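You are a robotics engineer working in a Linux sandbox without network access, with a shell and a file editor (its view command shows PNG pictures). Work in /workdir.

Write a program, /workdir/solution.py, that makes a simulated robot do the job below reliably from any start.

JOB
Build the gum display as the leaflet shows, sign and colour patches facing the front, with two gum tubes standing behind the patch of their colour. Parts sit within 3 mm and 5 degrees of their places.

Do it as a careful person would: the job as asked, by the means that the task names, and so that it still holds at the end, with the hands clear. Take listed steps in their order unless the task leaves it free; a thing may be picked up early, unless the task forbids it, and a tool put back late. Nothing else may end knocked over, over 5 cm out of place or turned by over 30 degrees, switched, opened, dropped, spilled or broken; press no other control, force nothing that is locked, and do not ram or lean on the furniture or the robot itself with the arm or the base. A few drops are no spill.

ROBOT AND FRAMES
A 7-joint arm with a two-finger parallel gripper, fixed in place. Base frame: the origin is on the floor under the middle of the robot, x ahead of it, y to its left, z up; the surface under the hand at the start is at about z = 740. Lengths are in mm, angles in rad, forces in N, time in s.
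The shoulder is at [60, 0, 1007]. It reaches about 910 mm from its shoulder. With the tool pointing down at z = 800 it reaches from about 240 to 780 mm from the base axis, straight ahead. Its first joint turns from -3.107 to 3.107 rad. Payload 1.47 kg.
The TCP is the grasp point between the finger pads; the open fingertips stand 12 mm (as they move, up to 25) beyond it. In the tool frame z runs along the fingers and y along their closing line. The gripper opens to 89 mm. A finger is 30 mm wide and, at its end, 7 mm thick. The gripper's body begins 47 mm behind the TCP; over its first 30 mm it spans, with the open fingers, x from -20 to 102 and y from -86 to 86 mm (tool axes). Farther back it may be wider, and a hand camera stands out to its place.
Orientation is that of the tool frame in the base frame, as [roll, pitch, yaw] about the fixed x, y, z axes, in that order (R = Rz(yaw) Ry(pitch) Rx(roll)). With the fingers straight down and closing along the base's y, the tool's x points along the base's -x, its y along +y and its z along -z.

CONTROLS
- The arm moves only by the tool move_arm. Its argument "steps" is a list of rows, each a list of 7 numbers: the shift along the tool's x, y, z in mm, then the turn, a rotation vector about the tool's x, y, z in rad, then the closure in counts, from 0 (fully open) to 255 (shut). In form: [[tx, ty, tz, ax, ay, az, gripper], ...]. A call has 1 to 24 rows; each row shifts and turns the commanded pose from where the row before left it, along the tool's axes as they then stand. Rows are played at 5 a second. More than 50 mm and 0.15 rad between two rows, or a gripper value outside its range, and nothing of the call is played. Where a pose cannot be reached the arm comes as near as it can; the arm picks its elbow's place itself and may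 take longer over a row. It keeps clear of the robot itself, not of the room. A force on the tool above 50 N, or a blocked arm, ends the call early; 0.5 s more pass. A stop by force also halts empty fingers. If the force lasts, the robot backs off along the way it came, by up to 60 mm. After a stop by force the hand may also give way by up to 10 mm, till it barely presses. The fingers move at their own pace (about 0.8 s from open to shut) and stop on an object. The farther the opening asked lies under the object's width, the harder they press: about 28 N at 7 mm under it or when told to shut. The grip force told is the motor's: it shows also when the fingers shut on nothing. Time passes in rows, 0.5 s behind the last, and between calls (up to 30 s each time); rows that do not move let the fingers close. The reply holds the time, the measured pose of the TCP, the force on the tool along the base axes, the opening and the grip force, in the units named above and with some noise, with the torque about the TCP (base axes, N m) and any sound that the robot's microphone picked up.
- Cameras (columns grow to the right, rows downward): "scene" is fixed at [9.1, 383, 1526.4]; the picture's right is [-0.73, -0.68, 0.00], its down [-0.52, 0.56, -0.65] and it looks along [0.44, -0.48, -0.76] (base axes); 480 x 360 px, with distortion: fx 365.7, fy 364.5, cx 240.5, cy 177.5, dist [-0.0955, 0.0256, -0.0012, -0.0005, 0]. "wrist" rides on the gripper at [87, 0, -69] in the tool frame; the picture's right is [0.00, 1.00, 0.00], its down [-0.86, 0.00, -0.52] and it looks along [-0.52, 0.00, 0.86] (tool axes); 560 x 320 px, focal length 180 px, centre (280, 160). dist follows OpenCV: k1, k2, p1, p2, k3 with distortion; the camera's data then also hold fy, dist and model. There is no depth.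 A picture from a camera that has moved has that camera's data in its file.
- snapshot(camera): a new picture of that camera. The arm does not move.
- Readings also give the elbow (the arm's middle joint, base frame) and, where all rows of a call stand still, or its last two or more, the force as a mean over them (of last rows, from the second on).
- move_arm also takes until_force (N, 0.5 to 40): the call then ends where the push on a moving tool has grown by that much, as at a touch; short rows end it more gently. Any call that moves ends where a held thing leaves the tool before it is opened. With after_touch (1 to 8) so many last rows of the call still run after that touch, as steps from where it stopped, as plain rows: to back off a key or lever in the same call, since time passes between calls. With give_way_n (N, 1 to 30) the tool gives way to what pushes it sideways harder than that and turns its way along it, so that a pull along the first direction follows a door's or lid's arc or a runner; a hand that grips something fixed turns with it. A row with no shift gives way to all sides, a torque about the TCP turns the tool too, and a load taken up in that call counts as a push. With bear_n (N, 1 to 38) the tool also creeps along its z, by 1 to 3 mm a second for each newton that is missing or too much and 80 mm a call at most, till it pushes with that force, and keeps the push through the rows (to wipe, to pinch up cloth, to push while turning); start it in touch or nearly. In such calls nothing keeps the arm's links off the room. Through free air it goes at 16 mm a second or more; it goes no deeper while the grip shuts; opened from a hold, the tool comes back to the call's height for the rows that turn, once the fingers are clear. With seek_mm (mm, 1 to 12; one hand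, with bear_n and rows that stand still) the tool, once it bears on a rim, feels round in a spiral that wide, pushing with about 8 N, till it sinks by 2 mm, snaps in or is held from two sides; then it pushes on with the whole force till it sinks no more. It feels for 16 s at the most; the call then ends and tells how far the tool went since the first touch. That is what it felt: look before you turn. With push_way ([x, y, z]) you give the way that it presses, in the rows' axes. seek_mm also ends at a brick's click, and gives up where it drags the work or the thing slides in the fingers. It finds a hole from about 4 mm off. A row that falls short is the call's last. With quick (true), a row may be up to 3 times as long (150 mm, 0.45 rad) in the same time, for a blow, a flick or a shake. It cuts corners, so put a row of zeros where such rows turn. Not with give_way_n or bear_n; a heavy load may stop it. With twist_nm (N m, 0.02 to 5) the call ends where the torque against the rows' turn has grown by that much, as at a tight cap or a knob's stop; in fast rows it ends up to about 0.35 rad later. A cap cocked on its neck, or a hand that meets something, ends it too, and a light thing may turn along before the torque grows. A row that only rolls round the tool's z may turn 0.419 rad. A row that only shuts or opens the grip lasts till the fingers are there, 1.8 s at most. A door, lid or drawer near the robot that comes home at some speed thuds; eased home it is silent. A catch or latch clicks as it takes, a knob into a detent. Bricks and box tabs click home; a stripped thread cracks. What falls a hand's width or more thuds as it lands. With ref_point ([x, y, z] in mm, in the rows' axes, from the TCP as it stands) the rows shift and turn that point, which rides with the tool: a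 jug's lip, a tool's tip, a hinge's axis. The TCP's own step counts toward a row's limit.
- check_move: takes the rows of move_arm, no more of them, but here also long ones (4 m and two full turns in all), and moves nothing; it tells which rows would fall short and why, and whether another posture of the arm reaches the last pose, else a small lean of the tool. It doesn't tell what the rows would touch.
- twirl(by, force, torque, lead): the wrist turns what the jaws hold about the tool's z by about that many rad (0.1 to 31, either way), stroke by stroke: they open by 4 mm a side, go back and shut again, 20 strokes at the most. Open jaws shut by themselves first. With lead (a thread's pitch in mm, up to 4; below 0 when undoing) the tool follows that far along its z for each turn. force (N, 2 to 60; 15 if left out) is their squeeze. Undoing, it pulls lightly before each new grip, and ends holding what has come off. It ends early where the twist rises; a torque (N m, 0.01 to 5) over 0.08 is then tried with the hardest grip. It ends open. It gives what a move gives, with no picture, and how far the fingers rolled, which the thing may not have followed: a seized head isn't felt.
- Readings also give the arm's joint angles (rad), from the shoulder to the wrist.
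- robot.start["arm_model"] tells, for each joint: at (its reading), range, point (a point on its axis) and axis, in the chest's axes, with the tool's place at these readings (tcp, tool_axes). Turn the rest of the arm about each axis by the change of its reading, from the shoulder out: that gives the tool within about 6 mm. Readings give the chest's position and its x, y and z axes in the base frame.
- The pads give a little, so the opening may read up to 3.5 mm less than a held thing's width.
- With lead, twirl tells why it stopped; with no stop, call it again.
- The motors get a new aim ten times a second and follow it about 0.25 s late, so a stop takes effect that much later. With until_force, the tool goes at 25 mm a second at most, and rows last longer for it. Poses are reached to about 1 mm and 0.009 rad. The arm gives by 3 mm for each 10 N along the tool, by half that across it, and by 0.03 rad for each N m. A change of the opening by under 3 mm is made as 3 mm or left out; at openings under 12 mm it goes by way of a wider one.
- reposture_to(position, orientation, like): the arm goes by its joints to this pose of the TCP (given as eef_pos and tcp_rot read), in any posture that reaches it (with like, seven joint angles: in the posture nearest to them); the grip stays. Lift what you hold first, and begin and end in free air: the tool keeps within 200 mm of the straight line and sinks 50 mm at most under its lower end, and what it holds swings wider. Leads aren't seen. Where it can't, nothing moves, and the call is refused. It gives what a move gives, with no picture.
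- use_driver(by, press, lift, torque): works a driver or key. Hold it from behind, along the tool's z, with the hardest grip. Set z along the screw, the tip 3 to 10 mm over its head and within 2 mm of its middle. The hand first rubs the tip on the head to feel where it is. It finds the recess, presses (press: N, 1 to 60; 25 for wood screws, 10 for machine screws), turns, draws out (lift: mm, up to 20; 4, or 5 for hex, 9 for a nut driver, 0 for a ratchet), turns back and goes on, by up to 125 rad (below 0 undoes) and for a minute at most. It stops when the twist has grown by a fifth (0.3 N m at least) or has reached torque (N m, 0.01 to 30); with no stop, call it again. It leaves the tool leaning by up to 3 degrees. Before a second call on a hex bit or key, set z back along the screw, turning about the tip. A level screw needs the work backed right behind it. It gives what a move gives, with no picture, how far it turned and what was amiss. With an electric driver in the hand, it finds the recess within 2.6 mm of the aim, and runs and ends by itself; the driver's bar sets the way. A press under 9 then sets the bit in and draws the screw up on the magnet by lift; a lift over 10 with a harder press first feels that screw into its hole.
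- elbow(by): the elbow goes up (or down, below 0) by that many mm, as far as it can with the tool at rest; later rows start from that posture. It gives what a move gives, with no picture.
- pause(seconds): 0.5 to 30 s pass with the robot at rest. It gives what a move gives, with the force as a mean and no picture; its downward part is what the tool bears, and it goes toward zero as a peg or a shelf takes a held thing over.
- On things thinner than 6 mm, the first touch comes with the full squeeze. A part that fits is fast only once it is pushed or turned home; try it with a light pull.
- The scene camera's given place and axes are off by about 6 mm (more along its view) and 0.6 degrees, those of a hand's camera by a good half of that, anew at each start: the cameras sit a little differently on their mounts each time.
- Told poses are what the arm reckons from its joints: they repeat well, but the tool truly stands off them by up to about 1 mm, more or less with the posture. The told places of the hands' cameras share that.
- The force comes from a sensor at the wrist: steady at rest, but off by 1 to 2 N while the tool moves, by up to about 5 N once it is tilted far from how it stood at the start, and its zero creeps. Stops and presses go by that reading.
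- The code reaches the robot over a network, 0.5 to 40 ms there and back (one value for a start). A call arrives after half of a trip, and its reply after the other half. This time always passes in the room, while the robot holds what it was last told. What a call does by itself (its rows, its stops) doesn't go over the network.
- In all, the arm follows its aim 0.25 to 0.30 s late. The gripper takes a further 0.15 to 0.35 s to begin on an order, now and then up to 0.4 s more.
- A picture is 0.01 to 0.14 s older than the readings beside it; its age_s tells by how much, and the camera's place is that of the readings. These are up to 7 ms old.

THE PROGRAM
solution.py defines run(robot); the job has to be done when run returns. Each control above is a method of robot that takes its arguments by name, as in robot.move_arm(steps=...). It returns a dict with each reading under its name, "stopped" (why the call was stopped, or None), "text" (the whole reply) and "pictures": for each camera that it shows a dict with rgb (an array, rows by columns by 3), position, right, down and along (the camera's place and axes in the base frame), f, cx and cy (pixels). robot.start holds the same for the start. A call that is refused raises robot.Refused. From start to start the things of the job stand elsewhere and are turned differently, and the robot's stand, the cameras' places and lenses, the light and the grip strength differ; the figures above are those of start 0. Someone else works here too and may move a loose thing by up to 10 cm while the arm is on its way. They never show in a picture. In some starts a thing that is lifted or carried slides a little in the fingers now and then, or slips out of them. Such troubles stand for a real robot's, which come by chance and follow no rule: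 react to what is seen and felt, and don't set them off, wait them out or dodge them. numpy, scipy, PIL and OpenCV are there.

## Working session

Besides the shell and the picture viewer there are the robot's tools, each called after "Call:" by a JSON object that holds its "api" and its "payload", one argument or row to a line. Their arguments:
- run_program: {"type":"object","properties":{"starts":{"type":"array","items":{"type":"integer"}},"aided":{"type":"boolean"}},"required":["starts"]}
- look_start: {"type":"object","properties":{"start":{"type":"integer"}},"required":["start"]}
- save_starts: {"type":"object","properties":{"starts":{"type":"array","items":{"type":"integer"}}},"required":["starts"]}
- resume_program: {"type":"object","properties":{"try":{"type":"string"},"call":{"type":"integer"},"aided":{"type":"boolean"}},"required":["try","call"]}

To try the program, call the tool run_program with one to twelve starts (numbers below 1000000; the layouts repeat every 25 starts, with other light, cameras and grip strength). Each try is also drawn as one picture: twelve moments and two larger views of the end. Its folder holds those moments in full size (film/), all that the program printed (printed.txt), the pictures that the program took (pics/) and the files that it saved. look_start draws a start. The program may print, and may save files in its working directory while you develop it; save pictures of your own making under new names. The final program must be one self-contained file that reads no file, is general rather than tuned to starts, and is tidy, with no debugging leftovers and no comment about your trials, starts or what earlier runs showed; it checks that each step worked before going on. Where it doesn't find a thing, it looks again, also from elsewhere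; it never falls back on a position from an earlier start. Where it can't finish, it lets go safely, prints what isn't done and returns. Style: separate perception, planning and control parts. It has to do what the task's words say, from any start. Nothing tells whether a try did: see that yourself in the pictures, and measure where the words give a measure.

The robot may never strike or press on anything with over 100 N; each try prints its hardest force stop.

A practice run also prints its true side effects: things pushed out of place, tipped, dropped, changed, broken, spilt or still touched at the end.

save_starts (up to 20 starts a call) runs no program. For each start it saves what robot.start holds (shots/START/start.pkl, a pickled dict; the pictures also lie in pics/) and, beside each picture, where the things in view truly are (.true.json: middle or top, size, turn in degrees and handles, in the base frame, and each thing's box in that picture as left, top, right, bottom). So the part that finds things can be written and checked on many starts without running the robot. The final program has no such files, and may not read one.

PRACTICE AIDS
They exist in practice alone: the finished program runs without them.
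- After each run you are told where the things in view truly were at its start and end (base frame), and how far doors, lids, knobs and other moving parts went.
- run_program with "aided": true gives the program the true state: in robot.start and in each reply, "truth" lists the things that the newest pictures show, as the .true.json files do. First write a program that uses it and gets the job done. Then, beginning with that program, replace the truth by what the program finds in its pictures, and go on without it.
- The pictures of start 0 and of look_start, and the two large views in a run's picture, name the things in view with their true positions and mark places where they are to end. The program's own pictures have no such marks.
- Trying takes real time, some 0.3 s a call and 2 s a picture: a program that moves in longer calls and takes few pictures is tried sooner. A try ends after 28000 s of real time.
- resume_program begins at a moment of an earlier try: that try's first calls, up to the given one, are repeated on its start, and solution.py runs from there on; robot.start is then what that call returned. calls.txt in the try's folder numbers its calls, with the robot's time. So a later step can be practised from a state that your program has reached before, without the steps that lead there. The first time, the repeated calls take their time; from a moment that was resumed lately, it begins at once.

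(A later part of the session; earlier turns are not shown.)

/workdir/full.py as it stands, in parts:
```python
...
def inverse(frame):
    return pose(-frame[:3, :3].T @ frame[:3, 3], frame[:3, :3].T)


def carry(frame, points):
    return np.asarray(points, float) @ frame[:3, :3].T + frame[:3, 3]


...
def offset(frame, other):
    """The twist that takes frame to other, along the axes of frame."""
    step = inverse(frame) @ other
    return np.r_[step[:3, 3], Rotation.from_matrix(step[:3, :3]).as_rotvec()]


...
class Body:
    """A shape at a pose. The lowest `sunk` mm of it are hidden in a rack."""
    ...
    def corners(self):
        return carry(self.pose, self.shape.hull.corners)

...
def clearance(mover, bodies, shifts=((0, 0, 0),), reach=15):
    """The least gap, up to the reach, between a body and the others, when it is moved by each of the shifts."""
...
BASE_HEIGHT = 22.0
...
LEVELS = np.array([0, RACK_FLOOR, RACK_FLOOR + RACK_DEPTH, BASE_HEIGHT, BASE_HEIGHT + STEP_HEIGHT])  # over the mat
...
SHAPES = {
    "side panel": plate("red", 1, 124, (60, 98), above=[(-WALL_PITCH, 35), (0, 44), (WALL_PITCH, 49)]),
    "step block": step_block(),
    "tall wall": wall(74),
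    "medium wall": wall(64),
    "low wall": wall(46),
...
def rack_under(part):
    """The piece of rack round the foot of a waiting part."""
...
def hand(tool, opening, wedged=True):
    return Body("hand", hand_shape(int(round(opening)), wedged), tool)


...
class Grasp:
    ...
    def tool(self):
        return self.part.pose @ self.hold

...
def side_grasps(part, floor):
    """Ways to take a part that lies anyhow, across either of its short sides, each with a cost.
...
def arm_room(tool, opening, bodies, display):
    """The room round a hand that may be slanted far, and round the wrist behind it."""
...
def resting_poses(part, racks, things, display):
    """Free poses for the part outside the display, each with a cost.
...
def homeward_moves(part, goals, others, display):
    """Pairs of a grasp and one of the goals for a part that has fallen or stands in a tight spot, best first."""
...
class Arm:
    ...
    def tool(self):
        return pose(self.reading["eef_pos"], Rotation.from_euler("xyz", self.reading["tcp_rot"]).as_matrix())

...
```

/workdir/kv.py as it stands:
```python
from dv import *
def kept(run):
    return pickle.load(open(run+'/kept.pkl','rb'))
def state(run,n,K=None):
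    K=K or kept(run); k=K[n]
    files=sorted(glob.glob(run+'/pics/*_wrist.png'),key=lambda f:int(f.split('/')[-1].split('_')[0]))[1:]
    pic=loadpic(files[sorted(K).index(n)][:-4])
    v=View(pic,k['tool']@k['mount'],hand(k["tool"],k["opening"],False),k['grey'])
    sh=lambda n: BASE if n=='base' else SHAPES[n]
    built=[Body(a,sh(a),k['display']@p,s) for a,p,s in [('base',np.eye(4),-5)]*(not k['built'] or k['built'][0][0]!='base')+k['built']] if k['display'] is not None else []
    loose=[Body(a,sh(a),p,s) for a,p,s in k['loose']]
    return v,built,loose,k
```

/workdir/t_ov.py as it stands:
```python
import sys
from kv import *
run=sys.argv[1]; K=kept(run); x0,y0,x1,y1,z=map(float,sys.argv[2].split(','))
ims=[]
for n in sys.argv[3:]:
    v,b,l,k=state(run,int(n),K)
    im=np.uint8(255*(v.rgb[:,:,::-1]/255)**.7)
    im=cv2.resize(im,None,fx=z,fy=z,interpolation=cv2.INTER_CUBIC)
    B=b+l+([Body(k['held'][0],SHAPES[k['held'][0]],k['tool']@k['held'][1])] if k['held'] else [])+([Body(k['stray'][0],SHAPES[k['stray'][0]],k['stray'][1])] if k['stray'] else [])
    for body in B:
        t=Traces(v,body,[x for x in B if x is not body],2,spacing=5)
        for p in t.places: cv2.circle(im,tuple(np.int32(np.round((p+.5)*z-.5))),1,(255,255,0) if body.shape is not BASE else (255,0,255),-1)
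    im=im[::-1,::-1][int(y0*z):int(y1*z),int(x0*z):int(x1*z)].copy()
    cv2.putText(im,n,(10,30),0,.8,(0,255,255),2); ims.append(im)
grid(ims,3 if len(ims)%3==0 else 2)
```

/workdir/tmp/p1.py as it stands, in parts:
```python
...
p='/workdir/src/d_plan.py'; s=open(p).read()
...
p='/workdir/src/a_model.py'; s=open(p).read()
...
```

Call:
{"api": "run_program", "payload": {
  "starts": [200,201,202,205,206,211,212,213,214,215,216,219],
  "aided": true
}}

```text
start 200: the program ran to its end; ended at 899 s after 498 calls; force stops 0; side effects: none; picture: runs/040_start200/film.png
truly, at the start (base frame, mm): side panel middle [482.0, -235.0, 802.0], turned -90.0 degrees; side panel middle [482.0, -349.0, 802.0], turned -90.0 degrees; step block middle [462.0, 184.0, 763.0], turned -90.0 degrees; low wall middle [280.0, 157.0, 776.0], turned -90.0 degrees; medium wall middle [356.0, 157.0, 785.0], turned -90.0 degrees; tall wall middle [318.0, 157.0, 790.0], turned -90.0 degrees; lane divider middle [482.0, -197.0, 777.0], turned -90.0 degrees; lane divider middle [482.0, -273.0, 777.0], turned -90.0 degrees; lane divider middle [482.0, -311.0, 777.0], turned -90.0 degrees; sign post middle [540.0, 225.0, 820.0], turned -90.0 degrees; sign post middle [540.0, 145.0, 820.0], turned -90.0 degrees; header sign middle [394.0, 157.0, 789.0], turned -90.0 degrees; teal gum tube middle [358.0, -198.0, 787.0], turned -55.0 degrees; teal gum tube middle [290.0, -266.0, 787.0], turned -106.0 degrees; orange gum tube middle [358.0, -334.0, 787.0], turned -21.0 degrees; orange gum tube middle [298.0, -112.0, 787.0], turned -33.0 degrees
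truly, at the end (base frame, mm): side panel middle [495.0, -140.0, 806.0], turned -90.0 degrees; side panel middle [495.0, 50.0, 806.0], turned -90.0 degrees; step block middle [518.0, -45.0, 785.0], turned -90.0 degrees; low wall middle [447.0, -45.0, 794.0], turned -90.0 degrees; medium wall middle [495.0, -45.0, 803.0], turned -90.0 degrees; tall wall middle [543.0, -45.0, 808.0], turned -90.0 degrees; lane divider middle [486.0, -182.0, 766.0], turned -90.0 degrees; lane divider middle [299.0, -47.0, 773.0], turned -44.0 degrees; lane divider middle [482.0, -311.0, 777.0], turned -90.0 degrees; sign post middle [540.0, 225.0, 820.0], turned -90.0 degrees; sign post middle [540.0, 145.0, 820.0], turned -90.0 degrees; header sign middle [394.0, 157.0, 789.0], turned -90.0 degrees; teal gum tube middle [335.0, -184.0, 787.0], turned -161.0 degrees; teal gum tube middle [290.0, -266.0, 787.0], turned -106.0 degrees; orange gum tube middle [358.0, -334.0, 787.0], turned -21.0 degrees; orange gum tube middle [298.0, -112.0, 787.0], turned -33.0 degrees
lane divider: it slipped out of the fingers
lane divider: it slipped out of the fingers
lane divider: things had to be moved before it could be taken the right way
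lane divider: things had to be moved before it could be taken the right way
lane divider: things had to be moved before it could be taken the right way
lane divider: things had to be moved before it could be taken the right way
Stopped: the hand has no room to take the lane divider.
Not in place: lane divider, lane divider, lane divider, sign post, sign post, header sign, teal gum tube, orange gum tube, purple gum tube, white gum tube, teal gum tube, orange gum tube, purple gum tube, white gum tube.

start 201: the program ran to its end; ended at 1037 s after 619 calls; force stops 0; side effects: none; picture: runs/040_start201/film.png
truly, at the start (base frame, mm): side panel middle [578.0, 245.0, 802.0], turned -45.0 degrees; side panel middle [658.0, 165.0, 802.0], turned -45.0 degrees; step block middle [267.0, 528.0, 763.0], turned -45.0 degrees; low wall middle [158.0, 380.0, 776.0], turned -45.0 degrees; medium wall middle [211.0, 433.0, 785.0], turned -45.0 degrees; tall wall middle [184.0, 407.0, 790.0], turned -45.0 degrees; lane divider middle [551.0, 272.0, 777.0], turned -45.0 degrees; lane divider middle [605.0, 219.0, 777.0], turned -45.0 degrees; lane divider middle [631.0, 192.0, 777.0], turned -45.0 degrees; sign post middle [293.0, 612.0, 820.0], turned -45.0 degrees; sign post middle [350.0, 555.0, 820.0], turned -45.0 degrees; header sign middle [238.0, 460.0, 789.0], turned -45.0 degrees; teal gum tube middle [464.0, 184.0, 787.0], turned -10.0 degrees; teal gum tube middle [464.0, 88.0, 787.0], turned -61.0 degrees; orange gum tube middle [560.0, 88.0, 787.0], turned 24.0 degrees; orange gum tube middle [368.0, 184.0, 787.0], turned -95.0 degrees
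truly, at the end (base frame, mm): side panel middle [519.0, 321.0, 806.0], turned -45.0 degrees; side panel middle [385.0, 456.0, 806.0], turned -45.0 degrees; step block middle [469.0, 406.0, 785.0], turned -44.0 degrees; low wall middle [418.0, 354.0, 794.0], turned -45.0 degrees; medium wall middle [452.0, 388.0, 803.0], turned -45.0 degrees; tall wall middle [486.0, 422.0, 808.0], turned -45.0 degrees; lane divider middle [419.0, 421.0, 825.0], turned -45.0 degrees; lane divider middle [452.0, 388.0, 825.0], turned -45.0 degrees; lane divider middle [486.0, 354.0, 825.0], turned -45.0 degrees; sign post middle [453.0, 495.0, 824.0], turned -45.0 degrees; sign post middle [559.0, 390.0, 824.0], turned -45.0 degrees; header sign middle [506.0, 442.0, 898.0], turned -45.0 degrees; teal gum tube middle [419.0, 455.0, 837.0], turned 57.0 degrees; teal gum tube middle [385.0, 421.0, 809.0], turned -27.0 degrees; orange gum tube middle [418.0, 388.0, 809.0], turned 95.0 degrees; orange gum tube middle [452.0, 422.0, 837.0], turned -32.0 degrees
The display is built and stocked.

start 202: the program ran to its end; ended at 1100 s after 661 calls; force stops 0; side effects: none; picture: runs/040_start202/film.png
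truly, at the start (base frame, mm): side panel middle [648.0, 245.0, 802.0], turned -45.0 degrees; side panel middle [729.0, 165.0, 802.0], turned -45.0 degrees; step block middle [338.0, 528.0, 763.0], turned -45.0 degrees; low wall middle [228.0, 380.0, 776.0], turned -45.0 degrees; medium wall middle [282.0, 434.0, 785.0], turned -45.0 degrees; tall wall middle [255.0, 407.0, 790.0], turned -45.0 degrees; lane divider middle [621.0, 272.0, 777.0], turned -45.0 degrees; lane divider middle [675.0, 219.0, 777.0], turned -45.0 degrees; lane divider middle [702.0, 192.0, 777.0], turned -45.0 degrees; sign post middle [364.0, 612.0, 820.0], turned -45.0 degrees; sign post middle [421.0, 555.0, 820.0], turned -45.0 degrees; header sign middle [309.0, 460.0, 789.0], turned -45.0 degrees; teal gum tube middle [528.0, 197.0, 787.0], turned -129.0 degrees; teal gum tube middle [535.0, 88.0, 787.0], turned -61.0 degrees; orange gum tube middle [616.0, 86.0, 787.0], turned -138.0 degrees; orange gum tube middle [438.0, 184.0, 787.0], turned -95.0 degrees
truly, at the end (base frame, mm): side panel middle [590.0, 322.0, 806.0], turned -45.0 degrees; side panel middle [456.0, 456.0, 806.0], turned -45.0 degrees; step block middle [539.0, 406.0, 785.0], turned -45.0 degrees; low wall middle [489.0, 355.0, 794.0], turned -45.0 degrees; medium wall middle [523.0, 389.0, 803.0], turned -45.0 degrees; tall wall middle [556.0, 423.0, 808.0], turned -45.0 degrees; lane divider middle [489.0, 422.0, 825.0], turned -45.0 degrees; lane divider middle [523.0, 389.0, 825.0], turned -45.0 degrees; lane divider middle [556.0, 355.0, 825.0], turned -45.0 degrees; sign post middle [524.0, 496.0, 824.0], turned -46.0 degrees; sign post middle [630.0, 390.0, 824.0], turned -46.0 degrees; header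 sign middle [577.0, 443.0, 898.0], turned -45.0 degrees; teal gum tube middle [490.0, 455.0, 837.0], turned -4.0 degrees; teal gum tube middle [455.0, 422.0, 809.0], turned -26.0 degrees; orange gum tube middle [490.0, 389.0, 809.0], turned -60.0 degrees; orange gum tube middle [523.0, 423.0, 837.0], turned -30.0 degrees
orange gum tube: it slipped out of the fingers
The display is built and stocked.

start 205: the program ran to its end; ended at 1281 s after 774 calls; force stops 0; side effects: none; picture: runs/040_start205/film.png
truly, at the start (base frame, mm): side panel middle [648.0, 175.0, 802.0], turned -45.0 degrees; side panel middle [729.0, 94.0, 802.0], turned -45.0 degrees; step block middle [338.0, 457.0, 763.0], turned -45.0 degrees; low wall middle [228.0, 309.0, 776.0], turned -45.0 degrees; medium wall middle [282.0, 363.0, 785.0], turned -45.0 degrees; tall wall middle [255.0, 336.0, 790.0], turned -45.0 degrees; lane divider middle [622.0, 202.0, 777.0], turned -45.0 degrees; lane divider middle [675.0, 148.0, 777.0], turned -45.0 degrees; lane divider middle [702.0, 121.0, 777.0], turned -45.0 degrees; sign post middle [364.0, 541.0, 820.0], turned -45.0 degrees; sign post middle [421.0, 484.0, 820.0], turned -45.0 degrees; header sign middle [309.0, 390.0, 789.0], turned -45.0 degrees; teal gum tube middle [535.0, 113.0, 787.0], turned -10.0 degrees; teal gum tube middle [535.0, 17.0, 787.0], turned -61.0 degrees; orange gum tube middle [631.0, 17.0, 787.0], turned 24.0 degrees; orange gum tube middle [438.0, 113.0, 787.0], turned -95.0 degrees
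truly, at the end (base frame, mm): side panel middle [590.0, 251.0, 806.0], turned -45.0 degrees; side panel middle [456.0, 385.0, 806.0], turned -45.0 degrees; step block middle [539.0, 335.0, 785.0], turned -45.0 degrees; low wall middle [488.0, 284.0, 794.0], turned -45.0 degrees; medium wall middle [522.0, 318.0, 803.0], turned -45.0 degrees; tall wall middle [557.0, 352.0, 808.0], turned -45.0 degrees; lane divider middle [489.0, 352.0, 825.0], turned -45.0 degrees; lane divider middle [522.0, 318.0, 825.0], turned -45.0 degrees; lane divider middle [556.0, 285.0, 825.0], turned -45.0 degrees; sign post middle [524.0, 425.0, 824.0], turned -46.0 degrees; sign post middle [630.0, 319.0, 824.0], turned -45.0 degrees; header sign middle [577.0, 372.0, 898.0], turned -45.0 degrees; teal gum tube middle [490.0, 384.0, 837.0], turned 66.0 degrees; teal gum tube middle [455.0, 350.0, 809.0], turned -18.0 degrees; orange gum tube middle [488.0, 317.0, 809.0], turned 101.0 degrees; orange gum tube middle [523.0, 351.0, 837.0], turned -64.0 degrees
orange gum tube: it slipped out of the fingers
orange gum tube: things had to be moved before it could be taken the right way
orange gum tube: things had to be moved before it could be taken the right way
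The display is built and stocked.

start 206: the program ran to its end; ended at 1216 s after 722 calls; force stops 0; side effects: none; picture: runs/040_start206/film.png
truly, at the start (base frame, mm): side panel middle [613.0, 210.0, 802.0], turned -45.0 degrees; side panel middle [694.0, 130.0, 802.0], turned -45.0 degrees; step block middle [303.0, 492.0, 763.0], turned -45.0 degrees; low wall middle [193.0, 344.0, 776.0], turned -45.0 degrees; medium wall middle [247.0, 398.0, 785.0], turned -45.0 degrees; tall wall middle [220.0, 371.0, 790.0], turned -45.0 degrees; lane divider middle [586.0, 237.0, 777.0], turned -45.0 degrees; lane divider middle [640.0, 183.0, 777.0], turned -45.0 degrees; lane divider middle [667.0, 156.0, 777.0], turned -45.0 degrees; sign post middle [329.0, 576.0, 820.0], turned -45.0 degrees; sign post middle [385.0, 520.0, 820.0], turned -45.0 degrees; header sign middle [274.0, 425.0, 789.0], turned -45.0 degrees; teal gum tube middle [499.0, 149.0, 787.0], turned -10.0 degrees; teal gum tube middle [499.0, 52.0, 787.0], turned -61.0 degrees; orange gum tube middle [595.0, 52.0, 787.0], turned 24.0 degrees; orange gum tube middle [395.0, 159.0, 787.0], turned -1.0 degrees
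truly, at the end (base frame, mm): side panel middle [555.0, 286.0, 806.0], turned -45.0 degrees; side panel middle [420.0, 420.0, 806.0], turned -45.0 degrees; step block middle [504.0, 370.0, 785.0], turned -45.0 degrees; low wall middle [453.0, 319.0, 794.0], turned -45.0 degrees; medium wall middle [487.0, 353.0, 803.0], turned -45.0 degrees; tall wall middle [521.0, 387.0, 808.0], turned -45.0 degrees; lane divider middle [454.0, 386.0, 825.0], turned -45.0 degrees; lane divider middle [488.0, 352.0, 825.0], turned -45.0 degrees; lane divider middle [521.0, 319.0, 825.0], turned -45.0 degrees; sign post middle [488.0, 460.0, 824.0], turned -45.0 degrees; sign post middle [594.0, 354.0, 824.0], turned -45.0 degrees; header sign middle [542.0, 407.0, 898.0], turned -45.0 degrees; teal gum tube middle [453.0, 421.0, 837.0], turned 33.0 degrees; teal gum tube middle [419.0, 386.0, 809.0], turned -22.0 degrees; orange gum tube middle [454.0, 352.0, 809.0], turned 98.0 degrees; orange gum tube middle [488.0, 387.0, 837.0], turned 25.0 degrees
orange gum tube: it slipped out of the fingers
orange gum tube: things had to be moved before it could be taken the right way
orange gum tube: things had to be moved before it could be taken the right way
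The display is built and stocked.

start 211: the program ran to its end; ended at 1786 s after 1137 calls; force stops 0; side effects: gd white0 on the floor; picture: runs/040_start211/film.png
truly, at the start (base frame, mm): side panel middle [482.0, -285.0, 802.0], turned -90.0 degrees; side panel middle [482.0, -399.0, 802.0], turned -90.0 degrees; step block middle [462.0, 134.0, 763.0], turned -90.0 degrees; low wall middle [280.0, 107.0, 776.0], turned -90.0 degrees; medium wall middle [356.0, 107.0, 785.0], turned -90.0 degrees; tall wall middle [318.0, 107.0, 790.0], turned -90.0 degrees; lane divider middle [482.0, -247.0, 777.0], turned -90.0 degrees; lane divider middle [482.0, -323.0, 777.0], turned -90.0 degrees; lane divider middle [482.0, -361.0, 777.0], turned -90.0 degrees; sign post middle [540.0, 175.0, 820.0], turned -90.0 degrees; sign post middle [540.0, 95.0, 820.0], turned -90.0 degrees; header sign middle [394.0, 107.0, 789.0], turned -90.0 degrees; teal gum tube middle [358.0, -248.0, 787.0], turned -55.0 degrees; teal gum tube middle [290.0, -316.0, 787.0], turned -106.0 degrees; orange gum tube middle [358.0, -384.0, 787.0], turned -21.0 degrees; orange gum tube middle [290.0, -180.0, 787.0], turned -140.0 degrees
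truly, at the end (base frame, mm): side panel middle [494.0, -191.0, 806.0], turned -90.0 degrees; side panel middle [494.0, -1.0, 806.0], turned -90.0 degrees; step block middle [518.0, -95.0, 785.0], turned -90.0 degrees; low wall middle [446.0, -96.0, 794.0], turned -90.0 degrees; medium wall middle [494.0, -96.0, 803.0], turned -90.0 degrees; tall wall middle [542.0, -96.0, 808.0], turned -90.0 degrees; lane divider middle [494.0, -48.0, 825.0], turned -90.0 degrees; lane divider middle [494.0, -96.0, 825.0], turned -90.0 degrees; lane divider middle [494.0, -143.0, 825.0], turned -90.0 degrees; sign post middle [570.0, -21.0, 824.0], turned -90.0 degrees; sign post middle [570.0, -170.0, 824.0], turned -90.0 degrees; header sign middle [571.0, -96.0, 898.0], turned -90.0 degrees; teal gum tube middle [518.0, -25.0, 837.0], turned -6.0 degrees; teal gum tube middle [470.0, -25.0, 809.0], turned -58.0 degrees; orange gum tube middle [469.0, -73.0, 809.0], turned 60.0 degrees; orange gum tube middle [518.0, -72.0, 837.0], turned -66.0 degrees
side panel: it does not go in
white gum tube: it slipped out of the fingers
white gum tube: no white gum tube was found
Not in place: white gum tube.

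start 212: the program ran to its end; ended at 1093 s after 668 calls; force stops 0; side effects: none; picture: runs/040_start212/film.png
truly, at the start (base frame, mm): side panel middle [482.0, -285.0, 802.0], turned -90.0 degrees; side panel middle [482.0, -399.0, 802.0], turned -90.0 degrees; step block middle [462.0, 134.0, 763.0], turned -90.0 degrees; low wall middle [280.0, 107.0, 776.0], turned -90.0 degrees; medium wall middle [356.0, 107.0, 785.0], turned -90.0 degrees; tall wall middle [318.0, 107.0, 790.0], turned -90.0 degrees; lane divider middle [482.0, -247.0, 777.0], turned -90.0 degrees; lane divider middle [482.0, -323.0, 777.0], turned -90.0 degrees; lane divider middle [482.0, -361.0, 777.0], turned -90.0 degrees; sign post middle [540.0, 175.0, 820.0], turned -90.0 degrees; sign post middle [540.0, 95.0, 820.0], turned -90.0 degrees; header sign middle [394.0, 107.0, 789.0], turned -90.0 degrees; teal gum tube middle [358.0, -248.0, 787.0], turned -55.0 degrees; teal gum tube middle [290.0, -316.0, 787.0], turned -106.0 degrees; orange gum tube middle [358.0, -384.0, 787.0], turned -21.0 degrees; orange gum tube middle [290.0, -180.0, 787.0], turned -140.0 degrees
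truly, at the end (base frame, mm): side panel middle [495.0, -190.0, 806.0], turned -90.0 degrees; side panel middle [495.0, 0.0, 806.0], turned -90.0 degrees; step block middle [519.0, -95.0, 785.0], turned -90.0 degrees; low wall middle [447.0, -95.0, 794.0], turned -90.0 degrees; medium wall middle [495.0, -95.0, 803.0], turned -90.0 degrees; tall wall middle [543.0, -95.0, 808.0], turned -90.0 degrees; lane divider middle [495.0, -48.0, 825.0], turned -90.0 degrees; lane divider middle [495.0, -95.0, 825.0], turned -90.0 degrees; lane divider middle [495.0, -143.0, 825.0], turned -90.0 degrees; sign post middle [571.0, -20.0, 824.0], turned -90.0 degrees; sign post middle [571.0, -170.0, 824.0], turned -90.0 degrees; header sign middle [571.0, -95.0, 898.0], turned -90.0 degrees; teal gum tube middle [518.0, -25.0, 837.0], turned 23.0 degrees; teal gum tube middle [471.0, -24.0, 809.0], turned -58.0 degrees; orange gum tube middle [470.0, -72.0, 809.0], turned 61.0 degrees; orange gum tube middle [518.0, -72.0, 837.0], turned -65.0 degrees
The display is built and stocked.

start 213: the program ran to its end; ended at 1064 s after 650 calls; force stops 0; side effects: none; picture: runs/040_start213/film.png
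truly, at the start (base frame, mm): side panel middle [648.0, 104.0, 802.0], turned -45.0 degrees; side panel middle [729.0, 23.0, 802.0], turned -45.0 degrees; step block middle [338.0, 386.0, 763.0], turned -45.0 degrees; low wall middle [228.0, 238.0, 776.0], turned -45.0 degrees; medium wall middle [282.0, 292.0, 785.0], turned -45.0 degrees; tall wall middle [255.0, 265.0, 790.0], turned -45.0 degrees; lane divider middle [622.0, 131.0, 777.0], turned -45.0 degrees; lane divider middle [675.0, 77.0, 777.0], turned -45.0 degrees; lane divider middle [702.0, 50.0, 777.0], turned -45.0 degrees; sign post middle [364.0, 470.0, 820.0], turned -45.0 degrees; sign post middle [421.0, 414.0, 820.0], turned -45.0 degrees; header sign middle [309.0, 319.0, 789.0], turned -45.0 degrees; teal gum tube middle [526.0, 45.0, 787.0], turned 136.0 degrees; teal gum tube middle [535.0, -54.0, 787.0], turned -61.0 degrees; orange gum tube middle [631.0, -54.0, 787.0], turned 24.0 degrees; orange gum tube middle [438.0, 43.0, 787.0], turned -95.0 degrees
truly, at the end (base frame, mm): side panel middle [590.0, 180.0, 806.0], turned -45.0 degrees; side panel middle [456.0, 315.0, 806.0], turned -45.0 degrees; step block middle [540.0, 264.0, 785.0], turned -45.0 degrees; low wall middle [490.0, 213.0, 794.0], turned -45.0 degrees; medium wall middle [523.0, 247.0, 803.0], turned -45.0 degrees; tall wall middle [557.0, 281.0, 808.0], turned -45.0 degrees; lane divider middle [490.0, 281.0, 825.0], turned -45.0 degrees; lane divider middle [523.0, 247.0, 825.0], turned -45.0 degrees; lane divider middle [557.0, 213.0, 825.0], turned -45.0 degrees; sign post middle [524.0, 354.0, 824.0], turned -45.0 degrees; sign post middle [630.0, 248.0, 824.0], turned -45.0 degrees; header sign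 middle [577.0, 301.0, 898.0], turned -45.0 degrees; teal gum tube middle [490.0, 314.0, 837.0], turned -113.0 degrees; teal gum tube middle [456.0, 280.0, 809.0], turned -10.0 degrees; orange gum tube middle [490.0, 246.0, 809.0], turned 108.0 degrees; orange gum tube middle [524.0, 281.0, 837.0], turned -13.0 degrees
The display is built and stocked.

start 214: the program ran to its end; ended at 802 s after 457 calls; force stops 0; side effects: none; picture: runs/040_start214/film.png
truly, at the start (base frame, mm): side panel middle [578.0, 245.0, 802.0], turned -45.0 degrees; side panel middle [658.0, 165.0, 802.0], turned -45.0 degrees; step block middle [267.0, 528.0, 763.0], turned -45.0 degrees; low wall middle [158.0, 380.0, 776.0], turned -45.0 degrees; medium wall middle [211.0, 433.0, 785.0], turned -45.0 degrees; tall wall middle [184.0, 407.0, 790.0], turned -45.0 degrees; lane divider middle [551.0, 272.0, 777.0], turned -45.0 degrees; lane divider middle [605.0, 219.0, 777.0], turned -45.0 degrees; lane divider middle [631.0, 192.0, 777.0], turned -45.0 degrees; sign post middle [293.0, 612.0, 820.0], turned -45.0 degrees; sign post middle [350.0, 555.0, 820.0], turned -45.0 degrees; header sign middle [238.0, 460.0, 789.0], turned -45.0 degrees; teal gum tube middle [464.0, 184.0, 787.0], turned -10.0 degrees; teal gum tube middle [464.0, 88.0, 787.0], turned -61.0 degrees; orange gum tube middle [560.0, 88.0, 787.0], turned 24.0 degrees; orange gum tube middle [356.0, 198.0, 787.0], turned -28.0 degrees
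truly, at the end (base frame, mm): side panel middle [520.0, 322.0, 806.0], turned -45.0 degrees; side panel middle [385.0, 456.0, 806.0], turned -45.0 degrees; step block middle [469.0, 406.0, 785.0], turned -45.0 degrees; low wall middle [418.0, 355.0, 794.0], turned -45.0 degrees; medium wall middle [453.0, 389.0, 803.0], turned -45.0 degrees; tall wall middle [486.0, 423.0, 808.0], turned -45.0 degrees; lane divider middle [419.0, 422.0, 825.0], turned -45.0 degrees; lane divider middle [561.0, 262.0, 767.0], turned -49.0 degrees; lane divider middle [315.0, 251.0, 773.0], turned 90.0 degrees; sign post middle [293.0, 612.0, 820.0], turned -45.0 degrees; sign post middle [350.0, 555.0, 820.0], turned -45.0 degrees; header sign middle [238.0, 460.0, 789.0], turned -45.0 degrees; teal gum tube middle [439.0, 177.0, 787.0], turned 61.0 degrees; teal gum tube middle [464.0, 88.0, 787.0], turned -61.0 degrees; orange gum tube middle [560.0, 88.0, 787.0], turned 24.0 degrees; orange gum tube middle [356.0, 198.0, 787.0], turned -28.0 degrees
lane divider: it slipped out of the fingers
lane divider: things had to be moved before it could be taken the right way
lane divider: things had to be moved before it could be taken the right way
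lane divider: things had to be moved before it could be taken the right way
lane divider: things had to be moved before it could be taken the right way
Stopped: the hand has no room to take the lane divider.
Not in place: lane divider, lane divider, sign post, sign post, header sign, teal gum tube, orange gum tube, purple gum tube, white gum tube, teal gum tube, orange gum tube, purple gum tube, white gum tube.

start 215: the program ran to its end; ended at 1069 s after 629 calls; force stops 0; side effects: none; picture: runs/040_start215/film.png
truly, at the start (base frame, mm): side panel middle [648.0, 104.0, 802.0], turned -45.0 degrees; side panel middle [729.0, 23.0, 802.0], turned -45.0 degrees; step block middle [338.0, 386.0, 763.0], turned -45.0 degrees; low wall middle [228.0, 238.0, 776.0], turned -45.0 degrees; medium wall middle [282.0, 292.0, 785.0], turned -45.0 degrees; tall wall middle [255.0, 265.0, 790.0], turned -45.0 degrees; lane divider middle [622.0, 131.0, 777.0], turned -45.0 degrees; lane divider middle [675.0, 77.0, 777.0], turned -45.0 degrees; lane divider middle [702.0, 50.0, 777.0], turned -45.0 degrees; sign post middle [364.0, 470.0, 820.0], turned -45.0 degrees; sign post middle [421.0, 414.0, 820.0], turned -45.0 degrees; header sign middle [309.0, 319.0, 789.0], turned -45.0 degrees; teal gum tube middle [535.0, 43.0, 787.0], turned -10.0 degrees; teal gum tube middle [535.0, -54.0, 787.0], turned -61.0 degrees; orange gum tube middle [631.0, -54.0, 787.0], turned 24.0 degrees; orange gum tube middle [438.0, 43.0, 787.0], turned -95.0 degrees
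truly, at the end (base frame, mm): side panel middle [590.0, 180.0, 806.0], turned -45.0 degrees; side panel middle [456.0, 314.0, 806.0], turned -45.0 degrees; step block middle [539.0, 264.0, 785.0], turned -45.0 degrees; low wall middle [489.0, 213.0, 794.0], turned -45.0 degrees; medium wall middle [523.0, 247.0, 803.0], turned -45.0 degrees; tall wall middle [557.0, 281.0, 808.0], turned -45.0 degrees; lane divider middle [489.0, 280.0, 825.0], turned -45.0 degrees; lane divider middle [523.0, 247.0, 825.0], turned -45.0 degrees; lane divider middle [556.0, 213.0, 825.0], turned -45.0 degrees; sign post middle [524.0, 354.0, 824.0], turned -45.0 degrees; sign post middle [630.0, 248.0, 824.0], turned -45.0 degrees; header sign middle [577.0, 301.0, 898.0], turned -45.0 degrees; teal gum tube middle [490.0, 314.0, 837.0], turned 73.0 degrees; teal gum tube middle [455.0, 281.0, 809.0], turned -10.0 degrees; orange gum tube middle [490.0, 246.0, 809.0], turned 108.0 degrees; orange gum tube middle [523.0, 281.0, 837.0], turned -12.0 degrees
The display is built and stocked.

start 216: the program ran to its end; ended at 1196 s after 722 calls; force stops 0; side effects: none; picture: runs/040_start216/film.png
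truly, at the start (base frame, mm): side panel middle [482.0, -335.0, 802.0], turned -90.0 degrees; side panel middle [482.0, -449.0, 802.0], turned -90.0 degrees; step block middle [435.0, 82.0, 763.0], turned 93.0 degrees; low wall middle [280.0, 57.0, 776.0], turned -90.0 degrees; medium wall middle [356.0, 57.0, 785.0], turned -90.0 degrees; tall wall middle [318.0, 57.0, 790.0], turned -90.0 degrees; lane divider middle [482.0, -297.0, 777.0], turned -90.0 degrees; lane divider middle [482.0, -373.0, 777.0], turned -90.0 degrees; lane divider middle [482.0, -411.0, 777.0], turned -90.0 degrees; sign post middle [540.0, 125.0, 820.0], turned -90.0 degrees; sign post middle [540.0, 45.0, 820.0], turned -90.0 degrees; header sign middle [394.0, 57.0, 789.0], turned -90.0 degrees; teal gum tube middle [358.0, -298.0, 787.0], turned -55.0 degrees; teal gum tube middle [290.0, -366.0, 787.0], turned -106.0 degrees; orange gum tube middle [358.0, -434.0, 787.0], turned -21.0 degrees; orange gum tube middle [298.0, -216.0, 787.0], turned 124.0 degrees
truly, at the end (base frame, mm): side panel middle [495.0, -240.0, 806.0], turned -90.0 degrees; side panel middle [495.0, -50.0, 806.0], turned -90.0 degrees; step block middle [519.0, -145.0, 785.0], turned 90.0 degrees; low wall middle [447.0, -146.0, 794.0], turned -90.0 degrees; medium wall middle [495.0, -145.0, 803.0], turned -90.0 degrees; tall wall middle [543.0, -145.0, 808.0], turned -90.0 degrees; lane divider middle [495.0, -98.0, 825.0], turned -90.0 degrees; lane divider middle [495.0, -145.0, 825.0], turned -90.0 degrees; lane divider middle [496.0, -193.0, 825.0], turned -89.0 degrees; sign post middle [571.0, -70.0, 824.0], turned -90.0 degrees; sign post middle [571.0, -220.0, 824.0], turned -90.0 degrees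; header sign middle [571.0, -145.0, 898.0], turned -90.0 degrees; teal gum tube middle [519.0, -75.0, 837.0], turned 32.0 degrees; teal gum tube middle [471.0, -75.0, 809.0], turned -49.0 degrees; orange gum tube middle [471.0, -123.0, 809.0], turned 63.0 degrees; orange gum tube middle [519.0, -122.0, 837.0], turned -157.0 degrees
step block: things had to be moved before it could be taken the right way
teal gum tube: it slipped out of the fingers
The display is built and stocked.

start 219: the program ran to its end; ended at 1041 s after 713 calls; force stops 0; side effects: none; picture: runs/040_start219/film.png
truly, at the start (base frame, mm): side panel middle [719.0, 175.0, 802.0], turned -45.0 degrees; side panel middle [800.0, 94.0, 802.0], turned -45.0 degrees; step block middle [409.0, 457.0, 763.0], turned -45.0 degrees; low wall middle [299.0, 309.0, 776.0], turned -45.0 degrees; medium wall middle [353.0, 363.0, 785.0], turned -45.0 degrees; tall wall middle [326.0, 336.0, 790.0], turned -45.0 degrees; lane divider middle [692.0, 202.0, 777.0], turned -45.0 degrees; lane divider middle [746.0, 148.0, 777.0], turned -45.0 degrees; lane divider middle [773.0, 121.0, 777.0], turned -45.0 degrees; sign post middle [435.0, 541.0, 820.0], turned -45.0 degrees; sign post middle [491.0, 484.0, 820.0], turned -45.0 degrees; header sign middle [380.0, 390.0, 789.0], turned -45.0 degrees; teal gum tube middle [605.0, 113.0, 787.0], turned -10.0 degrees; teal gum tube middle [605.0, 17.0, 787.0], turned -61.0 degrees; orange gum tube middle [708.0, 36.0, 787.0], turned 34.0 degrees; orange gum tube middle [509.0, 113.0, 787.0], turned -95.0 degrees
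truly, at the end (base frame, mm): side panel middle [662.0, 251.0, 806.0], turned -45.0 degrees; side panel middle [527.0, 385.0, 806.0], turned -45.0 degrees; step block middle [610.0, 335.0, 785.0], turned -45.0 degrees; low wall middle [560.0, 284.0, 794.0], turned -45.0 degrees; medium wall middle [594.0, 318.0, 803.0], turned -45.0 degrees; tall wall middle [628.0, 352.0, 808.0], turned -45.0 degrees; lane divider middle [561.0, 351.0, 825.0], turned -45.0 degrees; lane divider middle [595.0, 318.0, 825.0], turned -45.0 degrees; lane divider middle [628.0, 285.0, 825.0], turned -45.0 degrees; sign post middle [595.0, 425.0, 824.0], turned -45.0 degrees; sign post middle [701.0, 319.0, 824.0], turned -46.0 degrees; header sign middle [648.0, 372.0, 898.0], turned -45.0 degrees; teal gum tube middle [561.0, 385.0, 837.0], turned 67.0 degrees; teal gum tube middle [527.0, 351.0, 809.0], turned -17.0 degrees; orange gum tube middle [561.0, 318.0, 809.0], turned 110.0 degrees; orange gum tube middle [594.0, 352.0, 837.0], turned -20.0 degrees
The display is built and stocked.
```

```bash
cd /workdir && export OMP_NUM_THREADS=1 OPENBLAS_NUM_THREADS=1; for s in 200 214 211 205 206 202 216; do echo "## $s"; grep -E "^(DROPPED|found|SETBACK|grasp|SOUND)|left the tool" runs/040_start$s/log.txt | awk '/left the tool|SOUND|slipped/{f=1} f&&n<14{print; n++}' | sed 's/^\(SOUND [0-9]*\).*\(heard.*\)/\1 \2/' | cut -c1-170 | awk -v s=$s 'NR<=(s==200||s==214?14:5)'; done
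```

```text
## 200
SOUND 239 heard: thud | stopped in row 10: the held thing left the tool; the commanded pose is now the measured one
   stopped: 239 stopped in row 10: the held thing left the tool [468.1 -60.  931.1] [0.0, 0.0, -0.3] 0.0
SETBACK it slipped out of the fingers
DROPPED at [468.1 -60.  931.1] from [ 483.74 -198.03  753.48]
found lane divider [  -9.64 -117.73  -19.81   53.61   -0.91   -0.2 ] [ 486.18 -181.87  765.7 ]
grasp 303 [40.    0.   40.62] width 5.0 from [-0.  0. -1.] to [ 0.  0. -1.] [0. 0. 1.] 
   stopped: 311 stopped in row 8: the held thing left the tool [ 487.  -227.4  930. ] [-0.2, -0.3, 0.0] 0.0
SETBACK it slipped out of the fingers
DROPPED at [ 487.  -227.4  930. ] from [ 482.97 -274.83  753.4 ]
found lane divider [   0.89 -229.31  -11.09   -0.14   -6.69    0.05] [ 494.73 -274.03  784.02]
grasp 333 [ 4.3   0.   40.05] width 5.0 from [-0.14 -0.   -0.99] to [-0.18 -0.18 -0.97] [0. 0. 1.] 
SETBACK things had to be moved before it could be taken the right way
found lane divider [-196.36   -1.21  -22.04    0.      0.     45.57] [299.17 -46.94 773.23]
grasp 374 [ 0.    0.   70.36] width 34.6 from [ 0. -0. -1.] to [-0. -0. -1.] [0. 0. 1.] 
## 214
SOUND 273 heard: thud | stopped in row 10: the held thing left the tool; the commanded pose is now the measured one
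   stopped: 273 stopped in row 10: the held thing left the tool [533.6 332.  929.7] [0.4, 0.0, 0.3] 0.0
SETBACK it slipped out of the fingers
DROPPED at [533.6 332.  929.7] from [604.23 218.53 752.61]
found lane divider [ -12.55 -191.2    -3.48  -90.     -0.91    0.91] [561.1  261.93 767.05]
grasp 295 [-0.    0.   40.62] width 5.0 from [-0.  0. -1.] to [-0. -0. -1.] [0. 0. 1.] 
SETBACK things had to be moved before it could be taken the right way
found lane divider [-193.62   -0.42  -21.93   -0.     -0.    135.5 ] [315.51 251.06 772.59]
grasp 338 [ 0.    0.   70.36] width 34.6 from [ 0. -0. -1.] to [ 0. -0. -1.] [0. 0. 1.] 
SETBACK things had to be moved before it could be taken the right way
found teal gum tube [-160.04 -140.4   -21.97   -0.      0.     66.92] [438.57 176.37 786.56]
grasp 377 [ 0.    0.   70.36] width 34.6 from [-0.  0. -1.] to [ 0.  0. -1.] [0. 0. 1.] 
SETBACK things had to be moved before it could be taken the right way
found purple gum tube [-157.39 -210.19  -21.91   -0.      0.    -45.18] [490.01 129.13 786.61]
## 211
SOUND 737 heard: thud | stopped in row 7: the held thing left the tool; the commanded pose is now the measured one
   stopped: 737 stopped in row 7: the held thing left the tool [ 291.  -233.9 1056.8] [0.5, 0.2, 0.1] 0.0
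SETBACK it slipped out of the fingers
DROPPED at [ 291.  -233.9 1056.8] from [ 299.53 -240.47  749.11]
SOUND 738 heard: thud, thud, thud
## 205
SOUND 413 heard: thud | stopped in row 7: the held thing left the tool; the commanded pose is now the measured one
   stopped: 413 stopped in row 7: the held thing left the tool [ 427.6  111.3 1049.1] [-0.4, 0.0, -0.5] 0.0
SETBACK it slipped out of the fingers
DROPPED at [ 427.6  111.3 1049.1] from [437.85 113.15 749.5 ]
found orange gum tube [-167.58    6.96   -2.8    86.87   59.49  -82.99] [414.59 170.14 767.07]
## 206
   stopped: 426 stopped in row 5: the held thing left the tool [385.8 154.7 996.9] [-0.5, 0.4, -0.2] 0.0
SETBACK it slipped out of the fingers
DROPPED at [385.8 154.7 996.9] from [394.31 158.7  748.42]
found orange gum tube [-161.66   -8.08   -4.7    92.4    50.77  -92.4 ] [386.08 195.7  765.61]
grasp 448 [-15.8    0.    15.77] width 34.6 from [ 0.06 -0.25 -0.97] to [ 0.22 -0.14 -0.97] [ 0.84 -0.54  0.  ] 
## 202
SOUND 540 heard: thud | stopped in row 12: the held thing left the tool; the commanded pose is now the measured one
   stopped: 540 stopped in row 12: the held thing left the tool [ 556.3  208.5 1059.5] [-0.1, 0.0, 0.0] 0.0
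SETBACK it slipped out of the fingers
DROPPED at [ 556.3  208.5 1059.5] from [616.7   85.42 749.12]
found orange gum tube [-121.37 -211.79  -21.94    0.     -0.    -44.76] [586.65 152.64 787.1 ]
## 216
SOUND 571 heard: thud | stopped in row 14: the held thing left the tool; the commanded pose is now the measured one
   stopped: 571 stopped in row 14: the held thing left the tool [ 410.9 -155.6 1056.2] [-0.1, -0.2, 0.1] 0.0
SETBACK it slipped out of the fingers
DROPPED at [ 410.9 -155.6 1056.2] from [ 290.21 -366.61  748.93]
found teal gum tube [-106.44  -65.22  -21.93   -0.     -0.     31.34] [ 388.8  -210.45  786.86]
```

```bash
cd /workdir && export OMP_NUM_THREADS=1 OPENBLAS_NUM_THREADS=1; cat > t_tilt.py <<'E'
from kv import *
import sys
for r in sys.argv[1:]:
    K=kept(r); out={}
    for n in sorted(K):
        for x in K[n]['truth'] or []:
            if x['tilt']>4 : out.setdefault(x['name'],[]).append((n,x['tilt']))
    print(r[5:],{k:(v[0],v[-1]) for k,v in out.items()}, 'last',sorted(K)[-1])
E
python t_tilt.py runs/040_start{202,216,205,206,200,214} runs/036_start14 runs/038_start{118,103,104}; python - <<'E'
from kv import *
K=kept('runs/040_start202'); n=[n for n in sorted(K) if n>540][0]
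print([x for x in K[n]['truth'] if 'orange' in x['name']])
E
python t_ov.py runs/040_start200 130,40,430,280,2 $(grep -A8 'DROPPED at \[468' runs/040_start200/log.txt | grep snap | awk '{print $2}' | head -2)
```

```text
040_start202 {} last 660
040_start216 {} last 721
040_start205 {'orange gum tube': ((421, 89), (484, 89))} last 773
040_start206 {'orange gum tube': ((434, 89), (497, 8))} last 721
040_start200 {'lane divider': ((247, 51), (494, 52))} last 494
040_start214 {'lane divider': ((281, 90), (453, 90))} last 453
036_start14 {} last 716
038_start118 {} last 740
038_start103 {'lane divider': ((299, 16), (352, 15))} last 740
038_start104 {} last 809
[{'name': 'orange gum tube', 'centre': [586.0, 153.0, 787.0], 'size': [35.0, 35.0, 76.0], 'yaw': -124.0, 'tilt': 0, 'foot_top_z': [749.0, 825.0]}, {'name': 'orange gum tube', 'centre': [523.0, 423.0, 837.0], 'size': [35.0, 35.0, 76.0], 'yaw': -30.0, 'tilt': 0, 'foot_top_z': [799.0, 875.0]}]
```

View /workdir/tmp/a.png

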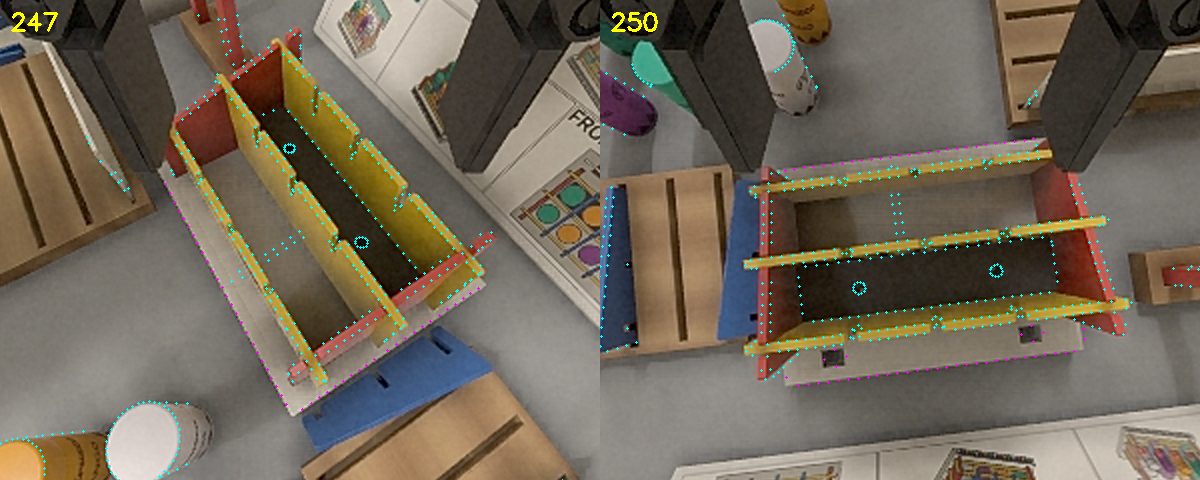

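```bash
cd /workdir && export OMP_NUM_THREADS=1 OPENBLAS_NUM_THREADS=1; cat >> kv.py <<'E'
NAMES = {"panel": "side panel", "divider": "lane divider", "post": "sign post", "sign": "header sign", "wall": "low wall"}
def racks_of(k): return [rack_under(Body(NAMES[n.split()[-1]], SHAPES[NAMES[n.split()[-1]]], p)) for n, p in k["racks"]]
E
cat > t_q.py <<'E'
from kv import *
import sys,collections
r=sys.argv[1]; K=kept(r); n=min(n for n in K if any(p[2,2]<.9 for _,p,_ in K[n]['loose']))
v,built,loose,k=state(r,n,K); D=k['display']; racks=racks_of(k)
part=[b for b in loose if not b.stands][0]; print(n,part.name,offset(D,part.pose)*[1,1,1,57,57,57],'lowest',part.corners[:,2].min()-D[2,3]+22)
for b in racks: print(b.name[10:],carry(inverse(D),b.corners).min(0),carry(inverse(D),b.corners).max(0))
things=built+[b for b in loose if b is not part]; others=things+racks
goals=list(resting_poses(part,racks,things,D)); print(collections.Counter(int(c//25) for c,g in goals))
lowest, levels = part.corners[:, 2].min(), D[2, 3] - BASE_HEIGHT + LEVELS
G=list(side_grasps(part,levels[levels < lowest + 3].max(initial=lowest))); print(len(G))
for c,g in sorted(G,key=lambda x:x[0])[:400:12]: print(round(c,2),g.hold[:3,3],round(g.width,1),g.tool[:3,2]@D[:3,:3],round(arm_room(g.tool,g.opening,others,D),1),round(clearance(hand(g.tool,g.opening),[part]),1))
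print(len(list(islice(homeward_moves(part,goals,others,D),100))))
E
python t_q.py runs/040_start214
```

```text
297 lane divider [ -12.55 -191.2    -3.48  -89.53   -0.91    0.91] lowest 16.02413214088483
post [ 21.53 244.26 -22.04] [ 68.55 295.2   -0.02]
post [ 22.29 164.74 -21.93] [ 69.26 215.63   0.09]
panel [ -91.91 -324.26  -21.43] [  66.12 -285.22   -5.17]
panel [ -92.43 -209.54  -21.47] [  65.65 -170.22   -5.39]
wall [-195.62   77.04  -21.89] [-156.43  327.08   -5.81]
sign [-118.97   79.57  -22.  ] [-81.02 323.72  -5.93]
wall [-158.1    76.75  -21.94] [-118.    326.94   -5.53]
divider [ -90.65 -286.03  -21.88] [  63.49 -246.5    -5.87]
divider [ -91.   -172.04  -21.89] [  63.33 -131.73   -5.85]
divider [ -90.58 -248.28  -21.94] [  63.77 -207.87   -5.91]
wall [-233.87   77.24  -22.11] [-194.03  327.38   -5.89]
Counter({0: 34, 4: 9, 2: 8})
60
0.26 [  0.   -21.06  19.5 ] 39.0 [-0. -0. -1.] 0.2 4.3
0.77 [ 40.   -20.04  23.5 ] 47.0 [-0. -0. -1.] -5.3 4.4
1.21 [-26.66 -24.87  16.35] 32.7 [ 0.26  0.01 -0.97] 0.2 3.3
1.9 [-33.26 -25.14  15.62] 31.2 [-0.26 -0.01 -0.97] 0.3 4.4
2.79 [ 54.05 -24.33  23.86] 47.7 [-0.5  -0.01 -0.87] -2.1 4.9
0
```

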